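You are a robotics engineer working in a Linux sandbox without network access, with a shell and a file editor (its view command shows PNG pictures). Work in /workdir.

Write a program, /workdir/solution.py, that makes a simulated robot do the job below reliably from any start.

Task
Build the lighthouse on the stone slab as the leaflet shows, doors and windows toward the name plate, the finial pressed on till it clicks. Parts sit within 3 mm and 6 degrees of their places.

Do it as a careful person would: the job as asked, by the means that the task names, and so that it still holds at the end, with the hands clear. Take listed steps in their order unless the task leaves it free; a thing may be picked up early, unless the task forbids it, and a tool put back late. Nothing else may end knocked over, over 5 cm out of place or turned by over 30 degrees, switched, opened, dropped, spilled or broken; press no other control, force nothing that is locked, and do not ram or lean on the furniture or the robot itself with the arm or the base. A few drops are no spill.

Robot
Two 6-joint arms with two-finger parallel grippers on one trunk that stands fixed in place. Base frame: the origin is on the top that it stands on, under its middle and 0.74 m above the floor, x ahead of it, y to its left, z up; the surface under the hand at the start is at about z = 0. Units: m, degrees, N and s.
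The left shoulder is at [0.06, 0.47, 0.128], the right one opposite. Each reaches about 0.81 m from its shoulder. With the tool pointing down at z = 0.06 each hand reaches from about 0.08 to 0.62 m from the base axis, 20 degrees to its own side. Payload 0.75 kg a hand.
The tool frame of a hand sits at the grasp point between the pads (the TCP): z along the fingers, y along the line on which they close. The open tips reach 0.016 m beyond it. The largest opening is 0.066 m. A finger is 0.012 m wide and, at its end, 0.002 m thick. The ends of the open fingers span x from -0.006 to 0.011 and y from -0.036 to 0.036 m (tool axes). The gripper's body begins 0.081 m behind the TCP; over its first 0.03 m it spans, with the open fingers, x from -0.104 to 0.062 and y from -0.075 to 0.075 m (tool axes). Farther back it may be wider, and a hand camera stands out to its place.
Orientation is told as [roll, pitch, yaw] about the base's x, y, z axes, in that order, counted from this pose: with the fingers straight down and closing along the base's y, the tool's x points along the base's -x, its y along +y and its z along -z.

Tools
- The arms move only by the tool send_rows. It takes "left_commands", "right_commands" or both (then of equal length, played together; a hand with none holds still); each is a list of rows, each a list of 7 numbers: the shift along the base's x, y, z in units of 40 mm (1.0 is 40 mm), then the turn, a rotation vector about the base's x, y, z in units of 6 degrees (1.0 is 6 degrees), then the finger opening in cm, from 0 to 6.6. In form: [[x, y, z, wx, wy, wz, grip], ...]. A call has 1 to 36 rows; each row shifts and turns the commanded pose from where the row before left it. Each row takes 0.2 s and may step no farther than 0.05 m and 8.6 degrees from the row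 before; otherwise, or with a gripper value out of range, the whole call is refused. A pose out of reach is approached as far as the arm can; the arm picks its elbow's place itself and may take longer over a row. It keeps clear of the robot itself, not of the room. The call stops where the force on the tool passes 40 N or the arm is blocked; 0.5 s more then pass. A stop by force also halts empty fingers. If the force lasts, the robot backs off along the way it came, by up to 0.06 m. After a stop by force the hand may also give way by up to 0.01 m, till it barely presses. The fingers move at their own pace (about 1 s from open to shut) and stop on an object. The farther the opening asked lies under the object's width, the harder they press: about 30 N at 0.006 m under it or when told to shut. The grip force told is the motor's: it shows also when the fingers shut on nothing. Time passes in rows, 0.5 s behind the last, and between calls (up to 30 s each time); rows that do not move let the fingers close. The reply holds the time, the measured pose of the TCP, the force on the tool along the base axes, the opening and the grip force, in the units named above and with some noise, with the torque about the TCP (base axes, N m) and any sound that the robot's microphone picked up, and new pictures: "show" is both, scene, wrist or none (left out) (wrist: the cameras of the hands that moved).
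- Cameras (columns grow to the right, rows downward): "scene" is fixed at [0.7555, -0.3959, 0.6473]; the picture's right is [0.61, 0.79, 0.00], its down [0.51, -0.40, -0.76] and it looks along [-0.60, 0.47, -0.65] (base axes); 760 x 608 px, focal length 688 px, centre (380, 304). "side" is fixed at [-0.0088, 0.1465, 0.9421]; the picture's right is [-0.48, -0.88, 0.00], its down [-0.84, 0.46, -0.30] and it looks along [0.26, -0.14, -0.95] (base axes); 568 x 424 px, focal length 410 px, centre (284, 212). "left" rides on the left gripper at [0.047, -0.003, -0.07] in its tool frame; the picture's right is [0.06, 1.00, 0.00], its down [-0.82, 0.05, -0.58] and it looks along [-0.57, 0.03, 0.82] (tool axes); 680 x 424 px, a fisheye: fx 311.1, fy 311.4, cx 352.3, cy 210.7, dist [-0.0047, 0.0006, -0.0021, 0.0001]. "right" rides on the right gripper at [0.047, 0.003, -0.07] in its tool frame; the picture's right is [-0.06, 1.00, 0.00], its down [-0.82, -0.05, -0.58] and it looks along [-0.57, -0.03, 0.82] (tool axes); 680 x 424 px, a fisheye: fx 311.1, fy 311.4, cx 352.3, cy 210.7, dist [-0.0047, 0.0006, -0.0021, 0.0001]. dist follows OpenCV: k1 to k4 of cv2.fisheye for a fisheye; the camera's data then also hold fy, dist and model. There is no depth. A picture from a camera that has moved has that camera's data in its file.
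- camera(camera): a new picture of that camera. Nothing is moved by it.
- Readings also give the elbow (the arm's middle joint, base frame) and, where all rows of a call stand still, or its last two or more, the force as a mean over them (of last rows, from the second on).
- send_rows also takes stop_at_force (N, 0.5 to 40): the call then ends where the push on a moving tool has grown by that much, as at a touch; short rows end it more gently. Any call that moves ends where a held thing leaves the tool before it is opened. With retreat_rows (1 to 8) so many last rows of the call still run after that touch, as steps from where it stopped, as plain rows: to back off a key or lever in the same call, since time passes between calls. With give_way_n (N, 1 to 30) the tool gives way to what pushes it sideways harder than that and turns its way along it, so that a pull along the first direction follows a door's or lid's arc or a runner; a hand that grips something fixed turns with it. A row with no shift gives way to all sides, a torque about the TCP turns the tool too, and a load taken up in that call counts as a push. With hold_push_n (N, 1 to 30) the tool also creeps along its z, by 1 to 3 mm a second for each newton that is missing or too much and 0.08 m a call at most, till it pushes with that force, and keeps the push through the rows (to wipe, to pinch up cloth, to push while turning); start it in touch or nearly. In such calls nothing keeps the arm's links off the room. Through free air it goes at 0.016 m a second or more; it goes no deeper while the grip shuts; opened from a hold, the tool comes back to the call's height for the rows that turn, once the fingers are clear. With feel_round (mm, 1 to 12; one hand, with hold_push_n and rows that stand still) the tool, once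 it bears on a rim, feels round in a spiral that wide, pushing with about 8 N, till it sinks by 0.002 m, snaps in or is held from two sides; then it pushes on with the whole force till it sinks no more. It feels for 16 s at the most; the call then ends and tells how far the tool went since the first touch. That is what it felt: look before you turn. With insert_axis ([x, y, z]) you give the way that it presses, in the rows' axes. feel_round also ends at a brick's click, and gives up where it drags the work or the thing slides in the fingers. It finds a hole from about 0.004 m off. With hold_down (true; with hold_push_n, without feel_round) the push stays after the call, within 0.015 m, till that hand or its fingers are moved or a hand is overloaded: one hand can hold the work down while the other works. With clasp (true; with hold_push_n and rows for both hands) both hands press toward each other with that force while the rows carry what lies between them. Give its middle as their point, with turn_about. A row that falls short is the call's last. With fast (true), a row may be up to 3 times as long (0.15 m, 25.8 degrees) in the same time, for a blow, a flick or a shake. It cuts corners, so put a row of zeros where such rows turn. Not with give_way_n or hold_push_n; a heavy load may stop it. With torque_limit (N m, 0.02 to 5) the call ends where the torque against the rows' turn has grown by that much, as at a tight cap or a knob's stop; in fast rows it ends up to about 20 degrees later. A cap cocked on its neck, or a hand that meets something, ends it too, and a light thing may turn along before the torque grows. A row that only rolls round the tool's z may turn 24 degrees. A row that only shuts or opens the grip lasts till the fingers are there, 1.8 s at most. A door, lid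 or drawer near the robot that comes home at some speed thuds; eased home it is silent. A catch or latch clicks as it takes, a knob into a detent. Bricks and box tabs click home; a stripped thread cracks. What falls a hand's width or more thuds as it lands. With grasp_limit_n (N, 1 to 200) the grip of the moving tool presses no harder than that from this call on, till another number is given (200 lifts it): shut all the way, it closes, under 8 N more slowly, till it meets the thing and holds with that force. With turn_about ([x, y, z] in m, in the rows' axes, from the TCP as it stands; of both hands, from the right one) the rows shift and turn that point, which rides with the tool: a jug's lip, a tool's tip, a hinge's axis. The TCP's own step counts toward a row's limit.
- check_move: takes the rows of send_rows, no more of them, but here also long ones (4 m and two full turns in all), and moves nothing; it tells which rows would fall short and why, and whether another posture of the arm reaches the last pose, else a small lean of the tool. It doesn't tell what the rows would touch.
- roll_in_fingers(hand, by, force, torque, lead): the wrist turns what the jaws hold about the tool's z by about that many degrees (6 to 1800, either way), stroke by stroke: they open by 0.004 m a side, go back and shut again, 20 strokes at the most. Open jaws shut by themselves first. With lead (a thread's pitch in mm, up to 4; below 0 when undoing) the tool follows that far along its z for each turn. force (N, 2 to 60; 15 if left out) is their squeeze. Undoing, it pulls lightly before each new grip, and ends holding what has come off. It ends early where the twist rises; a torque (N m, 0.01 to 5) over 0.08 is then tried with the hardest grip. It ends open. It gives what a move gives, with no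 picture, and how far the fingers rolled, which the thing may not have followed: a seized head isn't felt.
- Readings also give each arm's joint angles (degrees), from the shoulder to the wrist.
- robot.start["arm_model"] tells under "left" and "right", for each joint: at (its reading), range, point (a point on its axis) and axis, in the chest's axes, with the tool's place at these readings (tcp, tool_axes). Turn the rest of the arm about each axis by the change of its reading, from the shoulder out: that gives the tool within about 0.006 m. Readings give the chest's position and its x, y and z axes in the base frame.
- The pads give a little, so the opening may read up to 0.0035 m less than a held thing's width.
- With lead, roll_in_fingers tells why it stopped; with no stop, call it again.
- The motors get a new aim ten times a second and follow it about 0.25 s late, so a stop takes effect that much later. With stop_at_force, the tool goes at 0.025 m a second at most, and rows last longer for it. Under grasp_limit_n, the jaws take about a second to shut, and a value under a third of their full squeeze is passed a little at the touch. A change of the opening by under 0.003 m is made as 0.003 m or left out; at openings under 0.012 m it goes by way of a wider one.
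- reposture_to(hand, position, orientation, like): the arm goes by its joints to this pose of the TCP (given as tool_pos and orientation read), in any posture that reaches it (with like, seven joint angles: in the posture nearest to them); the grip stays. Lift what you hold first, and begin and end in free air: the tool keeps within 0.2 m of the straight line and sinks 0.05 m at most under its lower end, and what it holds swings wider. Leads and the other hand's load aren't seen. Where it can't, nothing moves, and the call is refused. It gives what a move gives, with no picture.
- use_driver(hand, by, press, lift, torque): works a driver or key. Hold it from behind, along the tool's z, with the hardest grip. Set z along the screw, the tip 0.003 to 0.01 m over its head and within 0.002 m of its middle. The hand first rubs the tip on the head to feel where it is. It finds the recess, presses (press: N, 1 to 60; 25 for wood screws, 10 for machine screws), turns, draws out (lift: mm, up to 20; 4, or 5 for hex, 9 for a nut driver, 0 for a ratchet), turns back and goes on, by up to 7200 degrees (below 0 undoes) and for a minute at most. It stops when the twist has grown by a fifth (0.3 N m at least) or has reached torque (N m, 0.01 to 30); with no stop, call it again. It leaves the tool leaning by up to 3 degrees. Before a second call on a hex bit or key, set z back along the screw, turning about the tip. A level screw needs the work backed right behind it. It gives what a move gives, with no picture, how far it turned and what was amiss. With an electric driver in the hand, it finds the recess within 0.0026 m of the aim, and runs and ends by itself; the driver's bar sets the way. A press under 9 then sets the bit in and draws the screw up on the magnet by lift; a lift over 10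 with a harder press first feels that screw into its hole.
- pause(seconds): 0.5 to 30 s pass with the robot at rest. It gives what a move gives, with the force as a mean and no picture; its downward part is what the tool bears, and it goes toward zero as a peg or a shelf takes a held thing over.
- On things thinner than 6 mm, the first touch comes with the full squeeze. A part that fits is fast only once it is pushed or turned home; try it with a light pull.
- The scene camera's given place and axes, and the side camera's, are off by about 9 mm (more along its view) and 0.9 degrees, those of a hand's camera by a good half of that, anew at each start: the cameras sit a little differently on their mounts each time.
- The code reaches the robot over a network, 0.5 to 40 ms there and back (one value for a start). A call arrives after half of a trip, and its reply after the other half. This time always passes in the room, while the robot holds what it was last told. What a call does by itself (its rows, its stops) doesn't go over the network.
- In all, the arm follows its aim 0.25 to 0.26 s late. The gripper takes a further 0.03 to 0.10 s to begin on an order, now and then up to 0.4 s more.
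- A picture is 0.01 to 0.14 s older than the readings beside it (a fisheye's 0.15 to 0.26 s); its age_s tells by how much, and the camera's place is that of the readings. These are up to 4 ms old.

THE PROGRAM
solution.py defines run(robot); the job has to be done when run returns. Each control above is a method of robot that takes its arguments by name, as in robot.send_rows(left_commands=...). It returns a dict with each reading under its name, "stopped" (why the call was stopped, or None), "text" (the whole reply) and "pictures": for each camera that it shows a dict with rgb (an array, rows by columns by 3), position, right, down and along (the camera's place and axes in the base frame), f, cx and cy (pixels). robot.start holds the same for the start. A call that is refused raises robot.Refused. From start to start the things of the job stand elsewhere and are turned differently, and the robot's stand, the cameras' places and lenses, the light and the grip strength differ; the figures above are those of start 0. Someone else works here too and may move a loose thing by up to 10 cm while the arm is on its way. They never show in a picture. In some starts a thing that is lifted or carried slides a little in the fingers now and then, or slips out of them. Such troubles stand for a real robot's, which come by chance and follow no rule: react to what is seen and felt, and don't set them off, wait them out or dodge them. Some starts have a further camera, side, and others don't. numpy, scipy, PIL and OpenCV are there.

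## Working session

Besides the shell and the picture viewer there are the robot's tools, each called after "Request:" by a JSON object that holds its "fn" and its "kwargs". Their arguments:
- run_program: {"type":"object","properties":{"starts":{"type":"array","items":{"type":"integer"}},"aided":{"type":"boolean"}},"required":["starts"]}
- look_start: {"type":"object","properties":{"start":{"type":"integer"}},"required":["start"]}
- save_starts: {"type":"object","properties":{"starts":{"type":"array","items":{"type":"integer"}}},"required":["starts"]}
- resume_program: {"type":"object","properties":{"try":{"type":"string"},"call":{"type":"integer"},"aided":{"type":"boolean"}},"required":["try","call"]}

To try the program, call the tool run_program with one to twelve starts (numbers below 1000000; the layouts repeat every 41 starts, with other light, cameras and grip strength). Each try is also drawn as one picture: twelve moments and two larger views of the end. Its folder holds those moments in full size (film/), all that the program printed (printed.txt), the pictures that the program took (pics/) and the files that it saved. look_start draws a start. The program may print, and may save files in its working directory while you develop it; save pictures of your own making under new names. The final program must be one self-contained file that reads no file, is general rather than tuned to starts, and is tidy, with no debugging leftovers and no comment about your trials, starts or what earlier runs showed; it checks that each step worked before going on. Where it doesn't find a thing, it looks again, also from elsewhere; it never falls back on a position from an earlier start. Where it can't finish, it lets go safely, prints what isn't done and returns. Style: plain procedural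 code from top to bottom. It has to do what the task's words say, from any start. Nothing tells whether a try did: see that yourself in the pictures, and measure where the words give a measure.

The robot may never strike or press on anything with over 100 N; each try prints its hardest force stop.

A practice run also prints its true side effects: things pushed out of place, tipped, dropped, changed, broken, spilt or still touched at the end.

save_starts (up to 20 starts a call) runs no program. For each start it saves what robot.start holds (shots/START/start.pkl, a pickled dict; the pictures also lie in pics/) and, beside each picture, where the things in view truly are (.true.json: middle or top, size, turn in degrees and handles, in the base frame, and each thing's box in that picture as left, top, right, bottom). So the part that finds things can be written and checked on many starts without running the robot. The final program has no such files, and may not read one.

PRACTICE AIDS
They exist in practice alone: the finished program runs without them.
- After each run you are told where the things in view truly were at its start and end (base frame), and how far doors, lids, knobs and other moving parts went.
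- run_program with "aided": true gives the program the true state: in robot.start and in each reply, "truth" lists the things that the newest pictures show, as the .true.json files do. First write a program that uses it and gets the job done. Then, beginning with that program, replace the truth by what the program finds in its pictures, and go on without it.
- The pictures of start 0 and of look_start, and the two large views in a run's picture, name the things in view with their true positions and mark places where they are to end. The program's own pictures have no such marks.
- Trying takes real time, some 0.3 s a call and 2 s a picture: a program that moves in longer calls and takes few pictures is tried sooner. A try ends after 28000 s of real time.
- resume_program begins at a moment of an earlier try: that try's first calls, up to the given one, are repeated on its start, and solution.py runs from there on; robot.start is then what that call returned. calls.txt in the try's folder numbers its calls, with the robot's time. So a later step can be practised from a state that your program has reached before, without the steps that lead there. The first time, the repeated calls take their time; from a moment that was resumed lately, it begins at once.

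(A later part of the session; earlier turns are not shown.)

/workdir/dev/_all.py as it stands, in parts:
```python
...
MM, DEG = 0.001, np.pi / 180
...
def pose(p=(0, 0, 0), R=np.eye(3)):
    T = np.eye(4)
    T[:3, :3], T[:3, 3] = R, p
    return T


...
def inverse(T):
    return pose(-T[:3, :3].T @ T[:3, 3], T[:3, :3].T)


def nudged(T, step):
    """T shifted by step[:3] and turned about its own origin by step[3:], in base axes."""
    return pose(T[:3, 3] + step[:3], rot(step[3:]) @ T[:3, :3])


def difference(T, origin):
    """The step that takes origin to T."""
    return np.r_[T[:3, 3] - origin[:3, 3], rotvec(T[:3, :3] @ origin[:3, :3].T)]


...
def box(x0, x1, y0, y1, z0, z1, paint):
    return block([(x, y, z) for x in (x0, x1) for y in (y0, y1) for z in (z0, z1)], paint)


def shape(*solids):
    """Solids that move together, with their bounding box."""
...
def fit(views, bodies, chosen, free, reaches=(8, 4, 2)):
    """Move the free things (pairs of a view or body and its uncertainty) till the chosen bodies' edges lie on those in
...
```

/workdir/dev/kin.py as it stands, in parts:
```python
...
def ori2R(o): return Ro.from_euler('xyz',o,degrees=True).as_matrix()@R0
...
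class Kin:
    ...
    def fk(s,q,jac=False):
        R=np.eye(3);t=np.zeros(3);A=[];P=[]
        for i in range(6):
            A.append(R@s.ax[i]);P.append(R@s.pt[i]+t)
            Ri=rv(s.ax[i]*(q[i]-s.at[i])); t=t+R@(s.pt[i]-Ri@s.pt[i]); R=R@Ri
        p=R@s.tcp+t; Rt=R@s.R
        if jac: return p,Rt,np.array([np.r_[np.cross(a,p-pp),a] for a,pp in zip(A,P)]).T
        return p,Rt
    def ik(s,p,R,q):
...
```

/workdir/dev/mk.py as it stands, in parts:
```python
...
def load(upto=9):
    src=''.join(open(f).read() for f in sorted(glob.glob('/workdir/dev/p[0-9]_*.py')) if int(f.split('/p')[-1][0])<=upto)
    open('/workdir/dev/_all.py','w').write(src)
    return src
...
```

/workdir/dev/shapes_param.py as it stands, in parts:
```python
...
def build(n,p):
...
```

View /workdir/v/a.jpg

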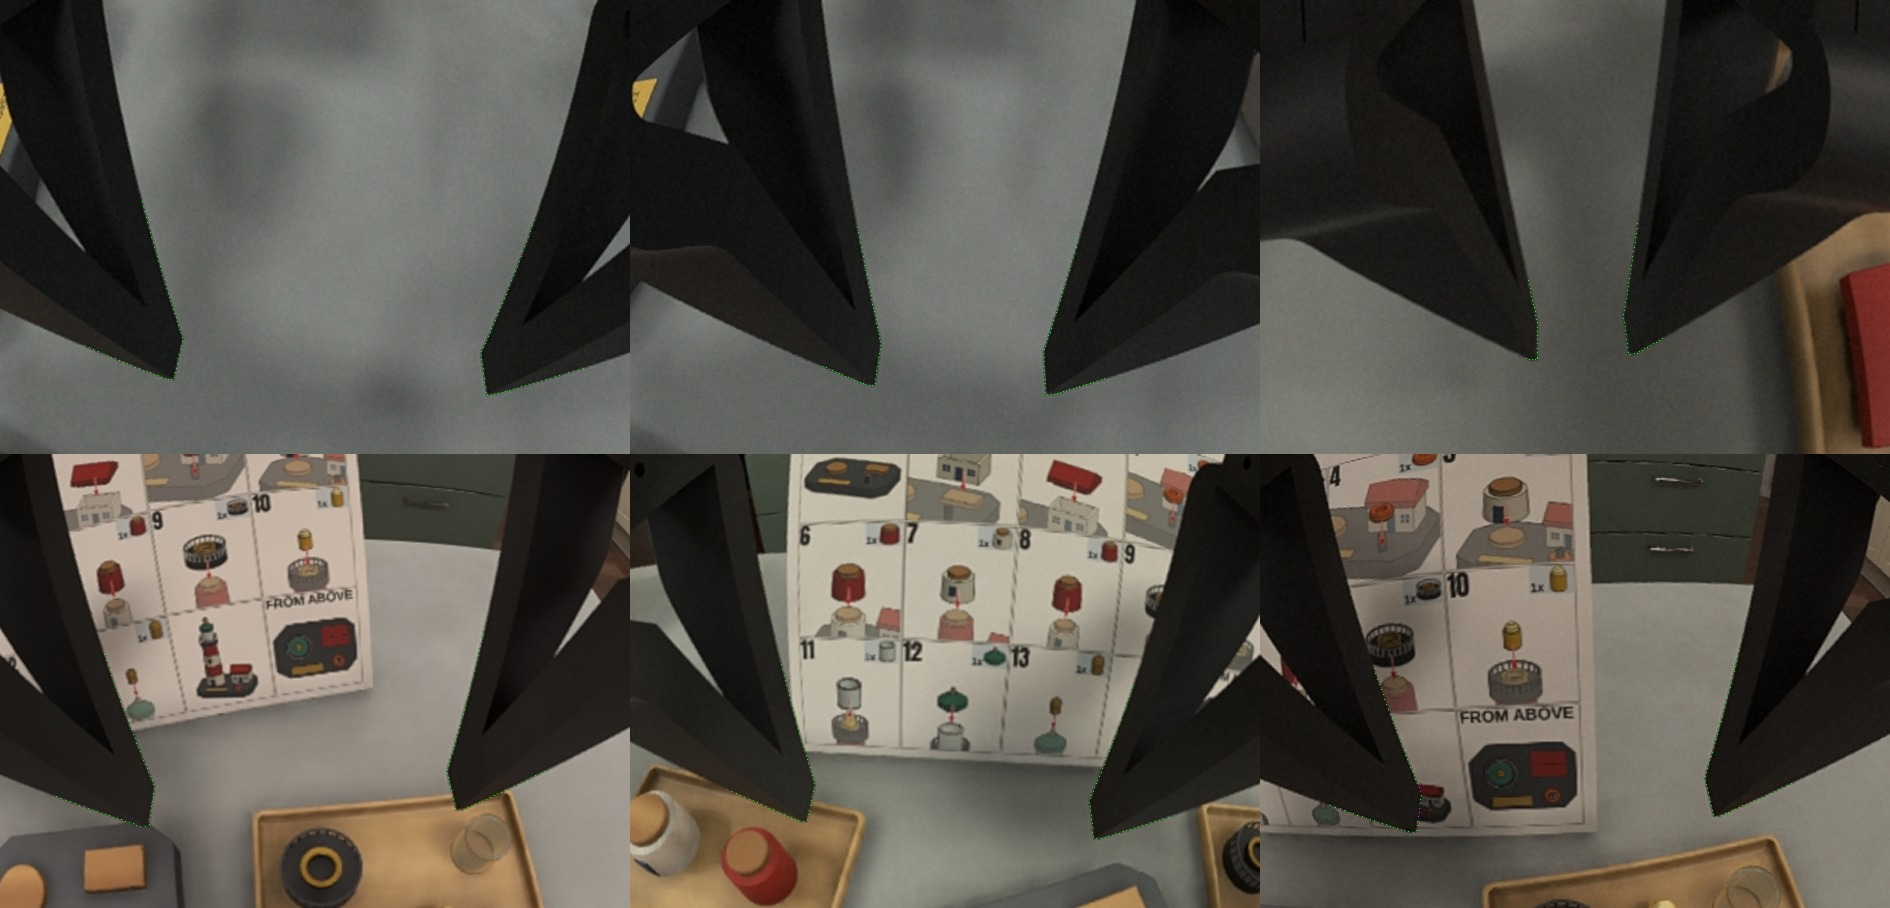

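```bash
cd /workdir; export OMP_NUM_THREADS=1; cat > dev/t_err.py <<'E'
import sys; sys.path.insert(0,'dev')
from viz import *; from shapes_param import *; import pickle
from kin import Kin,ori2R,J
from scipy.optimize import least_squares
np.set_printoptions(precision=1,suppress=True,linewidth=200)
V,B,P=pickle.load(open('dev/fit22.pkl','rb'))
L=pickle.load(open('runs/006_start22/log.pkl','rb'))
FP={'x0': -2.06, 'x1': 7.93, 'zt': 15.78, 't0': 1.55, 'xb': -16.18, 'xa': 16.05, 's': 3.73, 'T': 15.48}
S=np.array([1e3]*3+[1/DEG]*3)
for h in('left','right'):
    K=Kin(L[0]['start'],h); W=[v for v in V if v['h']==h]; M=[]
    for v in W:
        r=v['r']; T=pose(r[h+'_tool_pos'],ori2R(r[h+'_orientation'])); v['tool']=T
        f=[dict(shape=build('finger',FP),T=T@pose((0,s*r[h+'_grip_width']/2,0),np.diag([1,s,1]))) for s in(-1,1)]
        m=[dict(mask=True,shape=shape(box(-40,40,-1,25,-70,-22,'finger')),T=b['T']) for b in f]
        u=dict(v,T=v['read'].copy()); fit([u],f+m,f,[(u,[.005]*3+[.007]*3)],(30,20,10,5,3,2)); M.append(difference(inverse(T)@u['T'],inverse(T)@v['read']))
    print(h,'mount',np.median(M,0)*S,np.std(M,0)*S)
    for v in W:
        mount=nudged(inverse(v['tool'])@v['read'],np.median(M,0)); v['true']=v['T']@inverse(mount); d=difference(v['true'],v['tool'])
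        v['q']=K.ik(v['tool'][:3,3],v['tool'][:3,:3],np.radians(v['r'][h+'_joint angles'])[J]); qt=K.ik(v['true'][:3,3],v['true'][:3,:3],v['q'])
        print('q',(v['q']/DEG).round(),'base',d*S,'toolfr',(d.reshape(2,3)@v['tool'][:3,:3]).ravel()*S,'dq',(qt-v['q'])/DEG)
    def res(x,mode):
        o=[]
        for v in W:
            T=pose(*K.fk(v['q']+x[:6]*DEG*(mode&1)))@nudged(np.eye(4),x[6:12]/S*(mode>>1&1)); T=nudged(T,x[12:]/S*(mode>>2&1)); o.append(difference(v['true'],T)*S*[1,1,1,2,2,2])
        return np.r_[np.ravel(o),x*.05]
    for mode in(1,2,3,6,7):
        r=least_squares(res,np.zeros(18),args=(mode,)); print(mode,r.x,'rms',r.fun[:-18].reshape(-1,6).std(0)/[1,1,1,2,2,2])
E
python3 dev/t_err.py
```

```text
left mount [ 4.5  1.4  0.8  0.1 -0.  -0.3] [0.1 0.1 0.2 0.  0.  0. ]
q [60. 23. 72. -0. 86. 59.] base [-1.  -0.9  0.7 -0.3 -0.9 -1.6] toolfr [ 1.  -0.9 -0.7  0.3 -0.9  1.6] dq [ 0.4 -0.4  0.6 -0.6 -0.8 -1.2]
q [57. 22. 74.  0. 85. 12.] base [-0.5 -0.3  0.1 -0.5 -0.8 -1.6] toolfr [ 0.1 -0.6 -0.1 -0.3 -1.   1.6] dq [ 0.3 -0.6  1.  -0.5 -1.2 -1.3]
q [ 55.  23.  74.   1.  84. -35.] base [ 0.2  0.7 -0.6 -1.1 -0.5 -1.7] toolfr [ 0.7  0.2  0.6 -0.5 -1.   1.7] dq [-0.1 -0.9  1.5  0.2 -1.7 -1.9]
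q [ 54.   1. 114.   5.  41.  -9.] base [-0.7 -0.6  0.2 -0.2 -1.3 -1.6] toolfr [-0.2 -0.9 -0.1 -0.3 -0.8  1.9] dq [ 0.3 -0.4  0.7 -0.4 -1.2 -1.4]
q [ 77.   5. 115. -41.  47.  81.] base [-2.3 -1.7  0.4  0.2 -1.1 -1.8] toolfr [ 1.1 -2.4 -1.2  0.6 -0.9  1.8] dq [ 0.6 -0.2  0.6 -1.5 -0.7 -0.1]
q [ 21.  -3. 118.   1.  64.  21.] base [-0.3 -0.3  0.4  0.3 -0.7 -1.7] toolfr [ 0.3 -0.3 -0.4 -0.3 -0.7  1.7] dq [ 0.4 -0.4  0.4 -0.6 -0.6 -1.1]
q [ 21. -29. 150.   1.  24.   0.] base [-0.8 -0.7  1.   1.  -1.  -1.6] toolfr [-0.2 -1.  -1.1 -0.2 -0.5  2.1] dq [ 0.5 -0.5  0.3 -1.2 -0.4 -0.6]
q [ 47.  -9. 125.   0.  63.  47.] base [-0.1 -0.8  0.3 -0.  -0.8 -1.8] toolfr [ 0.1 -0.8 -0.3  0.  -0.8  1.8] dq [ 0.5 -0.3  0.3 -0.6 -0.5 -1. ]
q [ 73. -29. 151. -41.  44.  80.] base [-1.6 -2.   1.2  0.3 -0.8 -1.7] toolfr [ 0.  -2.4 -1.4  0.5 -0.7  1.8] dq [ 0.9 -0.3  0.2 -0.9 -0.1 -0.4]
q [ 30. -21. 136.   0.  64.  30.] base [ 0.2 -0.4  0.6  0.2 -0.8 -1.7] toolfr [-0.2 -0.4 -0.6 -0.1 -0.8  1.7] dq [ 0.5 -0.4  0.2 -0.6 -0.4 -1. ]
q [ 50. -56. 162. -23.  45.  42.] base [-0.6 -1.1  1.7  0.7 -1.1 -1.5] toolfr [-0.8 -1.3 -1.4  0.1 -0.7  1.9] dq [ 1.6 -0.5  0.1 -1.4  0.4  0.3]
q [ 35.   5. 109.   0.  66.  34.] base [-0.4 -0.7  0.4  0.1 -0.9 -1.7] toolfr [ 0.4 -0.7 -0.4 -0.1 -0.9  1.7] dq [ 0.4 -0.4  0.5 -0.6 -0.7 -1. ]
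q [ 45. -17. 142. -31.  26.  49.] base [-1.2 -2.   0.8  0.6 -1.  -1.7] toolfr [-0.1 -2.3 -0.9  0.3 -0.7  1.9] dq [ 0.6 -0.2  0.4 -1.5 -0.5 -0.1]
1 [ 0.3 -0.3  0.3 -0.5 -0.5 -1.2  0.   0.   0.   0.   0.   0.   0.   0.   0.   0.   0.   0. ] rms [0.4 0.6 0.7 0.3 0.1 0.1]
2 [ 0.   0.   0.   0.   0.   0.   0.2 -1.1 -0.6  0.  -0.8  1.8  0.   0.   0.   0.   0.   0. ] rms [0.6 0.6 0.6 0.2 0.2 0.2]
3 [ 0.2  0.1 -0.1 -0.5 -0.3 -0.7  1.3 -0.2 -0.8  0.1 -0.5  0.7  0.   0.   0.   0.   0.   0. ] rms [0.1 0.4 0.4 0.2 0.1 0. ]
6 [ 0.   0.   0.   0.   0.   0.   0.  -0.6 -0.5 -0.1 -0.6  1.3 -0.4 -0.4  0.1 -0.1 -0.2 -0.5] rms [0.6 0.7 0.6 0.2 0.1 0.2]
7 [ 0.2  0.1 -0.  -0.6 -0.5 -0.8  1.2 -0.5  0.3 -0.2 -0.5  0.8 -0.8  0.3  1.5 -0.3  0.3  0.2] rms [0.2 0.3 0.3 0.1 0.1 0.1]
right mount [-2.2  2.6 -3.5  0.1  0.  -0.2] [0.2 0.2 0.2 0.  0.  0.1]
q [ 61.  13. 102.  -0.  65.  61.] base [-6.8  1.2  4.7  3.6  4.8 -8.1] toolfr [ 6.8  1.2 -4.7 -3.6  4.8  8.1] dq [-2.  -1.3  1.2  6.6 -0.7  3.3]
q [ 74.  -0. 130. -47.  33.  80.] base [ -1.7 -11.3  -2.7   4.1   5.7  -8.6] toolfr [ 7.4 -8.9 -1.8 -0.4  3.  10.7] dq [-1.8 -1.5  1.1  6.3 -0.7  3.8]
q [ 52.  -1. 120.  -0.  60.  53.] base [-7.1  2.5  3.7  4.3  4.2 -8.4] toolfr [ 7.   2.5 -3.8 -4.2  4.1  8.5] dq [-2.4 -1.4  1.   6.7 -0.5  2.8]
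q [ 67. -17. 147. -45.  29.  72.] base [-3.7 -9.6 -2.9  4.7  5.5 -8.6] toolfr [ 8.3 -6.4 -2.2 -0.7  2.4 10.9] dq [-2.1 -1.7  1.   6.9 -0.6  3. ]
q [54. 20. 91. -0. 68. 54.] base [-5.3  0.9  4.5  4.2  4.7 -7.7] toolfr [ 5.3  0.9 -4.6 -4.2  4.6  7.8] dq [-2.2 -1.3  1.3  6.7 -0.8  3.1]
q [ 64.   5. 123. -41.  29.  66.] base [  0.2 -10.8  -1.4   4.9   5.4  -8.5] toolfr [ 5.2 -9.4 -1.8 -0.9  2.3 11. ] dq [-2.1 -1.3  1.1  6.6 -0.8  3.3]
q [ 48.  14. 103.  -0.  64.  48.] base [-5.1  1.5  4.   4.5  4.  -8.2] toolfr [ 5.   1.5 -4.  -4.5  4.   8.2] dq [-2.3 -1.2  1.2  6.7 -0.7  2.9]
q [ 56.  -3. 134. -40.  22.  60.] base [  0.2 -10.3  -0.6   5.3   4.8  -8.8] toolfr [ 4.4 -9.  -2.4 -0.8  1.5 11.2] dq [-2.3 -1.3  1.   7.  -0.8  2.8]
q [ 42.   7. 114.  -0.  59.  42.] base [-5.   2.5  3.4  4.8  3.4 -8.6] toolfr [ 5.   2.5 -3.4 -4.9  3.4  8.6] dq [-2.5 -1.2  1.1  6.8 -0.6  2.6]
q [ 49. -11. 144. -38.  17.  52.] base [ 0.6 -9.8 -0.2  5.8  4.3 -9.1] toolfr [ 3.7 -8.7 -2.4 -0.7  0.7 11.6] dq [-2.7 -1.3  1.   8.2 -1.   1.4]
q [48. 28. 79.  0. 72. 48.] base [-4.   0.3  4.5  4.8  4.4 -7.3] toolfr [ 3.9  0.4 -4.5 -4.7  4.4  7.4] dq [-2.3 -1.2  1.4  6.8 -0.8  3. ]
q [ 54.  11. 116. -33.  25.  50.] base [  1.6 -10.9  -0.3   5.6   4.8  -8.5] toolfr [  3.5 -10.2  -2.   -1.2   1.3  11.1] dq [-2.2 -1.2  1.3  6.4 -1.1  3.5]
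q [43. 17. 98. -0. 65. 43.] base [-4.2  1.4  4.   4.9  3.8 -8. ] toolfr [ 4.1  1.4 -4.  -4.9  3.8  8.1] dq [-2.4 -1.1  1.1  6.8 -0.6  2.8]
q [ 49.  -0. 130. -32.  20.  47.] base [  1.4 -10.3   0.    5.9   4.5  -8.8] toolfr [ 3.2 -9.6 -2.3 -1.1  0.9 11.4] dq [-2.5 -1.2  1.   7.7 -1.   2.1]
q [ 36.  14. 101.  -0.  65.  36.] base [-3.3  1.9  3.4  5.3  3.4 -8.1] toolfr [ 3.3  1.9 -3.4 -5.3  3.3  8.1] dq [-2.6 -0.8  0.8  6.9 -0.3  2.6]
q [ 38.  -4. 134. -15.  16.  22.] base [  2.3 -10.    1.6   6.3   3.7  -8.7] toolfr [ 1.6 -9.8 -3.1 -1.1 -0.1 11.4] dq [-2.8 -1.1  0.9  9.3 -0.7  0.1]
q [65. 16. 97. -3. 38.  6.] base [ 1.5 -5.9  4.9  4.4  6.6 -7.2] toolfr [ 1.4 -4.2 -6.4 -3.3 -0.6 10.2] dq [-2.1 -1.6  1.7  7.1 -1.2  2.7]
q [ 59.  25.  77.   9.  60. -24.] base [-0.7 -2.9  7.7  4.5  6.2 -6.4] toolfr [ 0.2  0.3 -8.3 -4.3 -3.5  8.3] dq [-2.3 -1.8  2.5  7.1 -1.7  2.4]
1 [-2.1 -1.2  1.   6.4 -0.6  3.3  0.   0.   0.   0.   0.   0.   0.   0.   0.   0.   0.   0. ] rms [1.  0.7 1.  0.1 0.1 0.1]
2 [ 0.   0.   0.   0.   0.   0.   4.4 -3.5 -3.6 -2.8  2.2  9.6  0.   0.   0.   0.   0.   0. ] rms [2.6 4.6 2.1 1.7 1.3 1.9]
3 [-1.9 -0.7  0.6  6.2 -0.3  1.8  0.1 -1.2 -1.8 -0.6 -0.1  1.8  0.   0.   0.   0.   0.   0. ] rms [1.  0.7 0.6 0.2 0.2 0.2]
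6 [ 0.   0.   0.   0.   0.   0.   9.6 -3.1 -2.8 -0.4 -0.8  1.   5.1  1.4  2.5  4.1  5.1 -7.3] rms [2.5 4.  2.2 0.6 0.7 0.8]
7 [-1.9 -0.3 -0.4  6.2 -0.2  1.8  1.   0.1 -0.8  0.1 -0.   1.8 -2.2 -5.6 -1.4  0.4  0.4 -0.1] rms [0.2 0.1 0.4 0.1 0.1 0.1]
```

```bash
cd /workdir; ls; ls dev runs; wc -l dev/*.py; cat dev/p1_head.py dev/p2_vision.py
```

```text
dev
lib0.py
pics
runs
shots
solution.py
start0
v
dev:
V22.pkl
_all.py
fit22.pkl
kin.py
mk.py
mont.py
p1_head.py
p2_vision.py
p3_fit.py
probe_base.py
shapes_param.py
t_align.py
t_err.py
t_finger.py
t_shape.py
t_slab.py
t_x.py
viz.py

runs:
004_start5
005_start1
006_start22
007_start7
  333 dev/_all.py
   27 dev/kin.py
    7 dev/mk.py
   15 dev/mont.py
   17 dev/p1_head.py
  219 dev/p2_vision.py
   97 dev/p3_fit.py
   26 dev/probe_base.py
   44 dev/shapes_param.py
   21 dev/t_align.py
   28 dev/t_err.py
   42 dev/t_finger.py
   59 dev/t_shape.py
   27 dev/t_slab.py
   16 dev/t_x.py
   28 dev/viz.py
 1006 total
import cv2
import numpy as np
from scipy.ndimage import gaussian_filter1d
from scipy.spatial import ConvexHull
from scipy.spatial.transform import Rotation

MM, DEG = 0.001, np.pi / 180
UP = np.array([0.0, 0.0, 1.0])
FISHEYE_RIM = 1.07

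PALETTE = dict(table=(140, 140, 140), tray=(152, 120, 83), stone=(88, 88, 91), wood=(175, 130, 91), plate=(195, 158, 68),
               black=(44, 42, 42), finger=(34, 33, 32), white=(192, 184, 174), red=(148, 55, 50), blue=(52, 68, 105),
               green=(60, 104, 86), orange=(185, 95, 52), yellow=(172, 124, 30), bulb=(196, 180, 130),
               brass=(138, 100, 36), shadow=(60, 35, 12))
PAINTS, COLOURS = list(PALETTE), np.array(list(PALETTE.values()), float)
OPPONENT = np.array([[0.25, 0.8, 0.4], [0.3, -0.8, 0.4], [0.15, 0.0, -0.8]])
TAPER = np.array([0.35, 0.65, 0.9, 1.0, 0.9, 0.65, 0.35])[:, None]


# ---------------------------------------------------------------- geometry

def rot(w):
    """Rotation matrix of a rotation vector (radians)."""
    return cv2.Rodrigues(np.asarray(w, float))[0]


def rotvec(R):
    return Rotation.from_matrix(R).as_rotvec()


def unit(v):
    return v / (np.linalg.norm(v, axis=-1, keepdims=True) + 1e-12)


def pose(p=(0, 0, 0), R=np.eye(3)):
    T = np.eye(4)
    T[:3, :3], T[:3, 3] = R, p
    return T


def upright(x, y, z, yaw=0.0):
    return pose((x, y, z), rot([0, 0, yaw]))


def apply(T, points):
    return np.asarray(points) @ T[:3, :3].T + T[:3, 3]


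def inverse(T):
    return pose(-T[:3, :3].T @ T[:3, 3], T[:3, :3].T)


def nudged(T, step):
    """T shifted by step[:3] and turned about its own origin by step[3:], in base axes."""
    return pose(T[:3, 3] + step[:3], rot(step[3:]) @ T[:3, :3])


def difference(T, origin):
    """The step that takes origin to T."""
    return np.r_[T[:3, 3] - origin[:3, 3], rotvec(T[:3, :3] @ origin[:3, :3].T)]


def yaw_of(T):
    return np.arctan2(T[1, 0] - T[0, 1], T[0, 0] + T[1, 1])


def angle_between(a, b):
    return np.arccos(np.clip(unit(a) @ unit(b), -1, 1))


def wrap(angle, period=2 * np.pi):
    return (angle + period / 2) % period - period / 2


# ---------------------------------------------------------------- solids and rays

def lathe(rows, at=(0, 0)):
    """A turned solid. Rows are (radius, height, paint up to the next row) in mm, outside first, going up."""
    profile = np.array([row[:2] for row in rows], float) * MM
    return dict(profile=profile, at=np.array([*at, 0.0]) * MM, paint=np.array([PAINTS.index(row[2]) for row in rows[:-1]]))


def block(corners, paint):
    """A convex solid with these corners (mm)."""
    corners = np.array(corners, float) * MM
    planes = ConvexHull(corners).equations
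    planes = planes[np.unique(planes.round(5) + 0.0, axis=0, return_index=True)[1]]
    on = np.abs(corners @ planes[:, :3].T + planes[:, 3]) < 1e-7
    edges = [(corners[i], corners[j]) for i in range(len(corners)) for j in range(i) if (on[i] & on[j]).sum() >= 2]
    return dict(planes=planes, edges=np.array(edges), paint=PAINTS.index(paint))


def box(x0, x1, y0, y1, z0, z1, paint):
    return block([(x, y, z) for x in (x0, x1) for y in (y0, y1) for z in (z0, z1)], paint)


def shape(*solids):
    """Solids that move together, with their bounding box."""
    points = []
    for solid in solids:
        if "profile" in solid:
            points += [solid["at"] + (s * r, s * r, z) for r, z in solid["profile"] for s in (-1, 1)]
        else:
            points += list(solid["edges"].reshape(-1, 3))
    return dict(solids=solids, low=np.min(points, 0), high=np.max(points, 0))


def hit_lathe(solid, origin, rays):
    o = origin - solid["at"]
    (r0, z0), (r1, z1) = solid["profile"][:-1].T, solid["profile"][1:].T
    a, b = z1 - z0, r0 - r1
    dx, dy, dz = rays.T[:, :, None]
    k = a * r0 + b * (z0 - o[2])
    A = a * a * (dx * dx + dy * dy) - (b * dz) ** 2
    B = a * a * (o[0] * dx + o[1] * dy) + k * b * dz
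    C = a * a * (o[0] ** 2 + o[1] ** 2) - k * k
    with np.errstate(all="ignore"):
        root = np.sqrt(np.where(a == 0, 0, B * B - A * C))
        t = (-B - root) / A
        r, z = np.hypot(o[0] + t * dx, o[1] + t * dy), o[2] + t * dz
        other = (a * r + b * z - a * r0 - b * z0) ** 2 > 1e-12 * (a * a + b * b)
        t = np.where(other | (a < 0), (-B + root) / A, t)
        r, z = np.hypot(o[0] + t * dx, o[1] + t * dy), o[2] + t * dz
        along = ((z - z0) * a - (r - r0) * b) / (a * a + b * b)
        off = (a * r + b * z - a * r0 - b * z0) ** 2 > 1e-12 * (a * a + b * b)
        t = np.where((t > 0) & (along >= 0) & (along <= 1) & ~off, t, np.inf)
    i = t.argmin(1)
    t = t[np.arange(len(t)), i]
    radial = unit((o + np.minimum(t, 9)[:, None] * rays) * [1, 1, 0])
    return t, unit(radial * a[i, None] + np.outer(b[i], UP)), solid["paint"][i]


def hit_block(solid, origin, rays):
    normals = solid["planes"][:, :3]
    slope = rays @ normals.T + 1e-15
    t = -(normals @ origin + solid["planes"][:, 3]) / slope
    enter = np.where(slope < 0, t, -np.inf)
    first, last = enter.max(1), np.where(slope > 0, t, np.inf).min(1)
    return np.where((first < last) & (first > 0), first, np.inf), normals[enter.argmax(1)], np.full(len(rays), solid["paint"])


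def cast(bodies, origin, rays):
    """What each ray meets first: distance, surface normal, paint and index of the body (-1: the table or beyond)."""
    depth = np.where(rays[:, 2] < -0.1, -origin[2] / np.minimum(rays[:, 2], -0.1), 9.0)
    normal, index = np.tile(UP, (len(rays), 1)), np.full(len(rays), -1)
    paint = np.full(len(rays), PAINTS.index("table"))
    for i, body in enumerate(bodies):
        R, form = body["T"][:3, :3], body["shape"]
        o, d = (origin - body["T"][:3, 3]) @ R, rays @ R
        t0, t1 = (form["low"] - o) / (d + 1e-15), (form["high"] - o) / (d + 1e-15)
        near = np.nonzero(np.minimum(t0, t1).max(1).clip(0) <= np.maximum(t0, t1).min(1))[0]
        for solid in form["solids"] if len(near) else ():
            t, n, colour = (hit_lathe if "profile" in solid else hit_block)(solid, o, d[near])
            won = t < depth[near] + np.where(index[near] < 0, 0.02, 0)
            at = near[won]
            depth[at], normal[at], paint[at], index[at] = t[won], n[won] @ R.T, colour[won], i
    return depth, normal, paint, index


def outline(form, eye, spacing):
    """Points on the edges and contours of a shape as seen from eye, and their tangents, in its own frame."""
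    points, tangents, lines = [np.zeros((0, 3))], [np.zeros((0, 3))], []
    for solid in form["solids"]:
        if "profile" not in solid:
            lines += list(solid["edges"])
            continue
        e, profile = eye - solid["at"], solid["profile"]
        for r, z in profile[profile[:, 0] > 0]:
            t = np.linspace(0, 2 * np.pi, max(10, int(2 * np.pi * r / spacing)), endpoint=False) + z * 977
            points.append(solid["at"] + np.c_[r * np.cos(t), r * np.sin(t), 0 * t + z])
            tangents.append(np.c_[-np.sin(t), np.cos(t), 0 * t])
        for (r0, z0), (r1, z1) in zip(profile[:-1], profile[1:]):
            cosine = (r0 + (r1 - r0) * (e[2] - z0) / (z1 - z0)) / np.hypot(*e[:2]) if z1 > z0 else 2
            for side in (-1, 1) if abs(cosine) < 1 else ():
                t = np.arctan2(e[1], e[0]) + side * np.arccos(cosine)
                lines.append([solid["at"] + (r * np.cos(t), r * np.sin(t), z) for r, z in ((r0, z0), (r1, z1))])
    for a, b in lines:
        n = int(np.linalg.norm(b - a) / spacing + 0.6)
        points.append(a + np.outer((np.arange(n) + 0.5) / max(n, 1), b - a))
        tangents.append(np.tile(unit(b - a), (n, 1)))
    return np.vstack(points), np.vstack(tangents)


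# ---------------------------------------------------------------- cameras

def make_view(picture):
    """A picture with its lens and its camera's pose as read."""
    axes = Rotation.from_matrix(np.array([picture["right"], picture["down"], picture["along"]]).T).as_matrix()
    rgb = np.asarray(picture["rgb"], np.float32)
    return dict(rgb=rgb, opponent=(rgb @ OPPONENT).astype(np.float32), T=pose(picture["position"], axes),
                focal=np.array([picture["f"], picture.get("fy", picture["f"])]),
                centre=np.array([picture["cx"], picture["cy"]]),
                dist=np.array(picture["dist"]) if picture.get("model") == "fisheye" else None)


def stretch(view, angle):
    return 1 + sum(k * angle ** (2 * i + 2) for i, k in enumerate(view["dist"]))


def project(view, points):
    c = (points - view["T"][:3, 3]) @ view["T"][:3, :3]
    if view["dist"] is None:
        scale = 1 / np.maximum(c[..., 2], 1e-6)
    else:
        rho = np.hypot(c[..., 0], c[..., 1]) + 1e-12
        angle = np.arctan2(rho, c[..., 2])
        scale = angle * stretch(view, np.minimum(angle, 1.3)) / rho
    return view["centre"] + view["focal"] * c[..., :2] * scale[..., None]


def rays_of(view, pixels):
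    m = (pixels - view["centre"]) / view["focal"]
    rho = np.linalg.norm(m, axis=-1, keepdims=True) + 1e-12
    angle = np.arctan(rho) if view["dist"] is None else rho / stretch(view, rho / stretch(view, rho))
    return np.concatenate([m / rho * np.sin(angle), np.cos(angle)], -1) @ view["T"][:3, :3].T


def in_picture(view, pixels, margin=3):
    height, width = view["rgb"].shape[:2]
    inside = ((pixels > margin) & (pixels < (width - 1 - margin, height - 1 - margin))).all(-1)
    if view["dist"] is not None:
        inside &= np.linalg.norm((pixels - view["centre"]) / view["focal"], axis=-1) < FISHEYE_RIM
    return inside


def sample(image, pixels):
    """Interpolated values of an image at an array of pixels."""
    flat = pixels.reshape(-1, 2).astype(np.float32)
    grid = np.resize(flat, (len(flat) // 1024 + 1, 1024, 2)) if len(flat) else np.zeros((1, 1, 2), np.float32)
    values = cv2.remap(image, grid, None, cv2.INTER_LINEAR, borderMode=cv2.BORDER_REPLICATE)
    return values.reshape(-1, *image.shape[2:])[:len(flat)].reshape(*pixels.shape[:-1], *image.shape[2:])


def shade(paint, normal):
    """The colour that a surface is expected to show under light from above."""
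    return COLOURS[paint] * (0.57 + 0.43 * normal[..., 2:].clip(-0.4))
```

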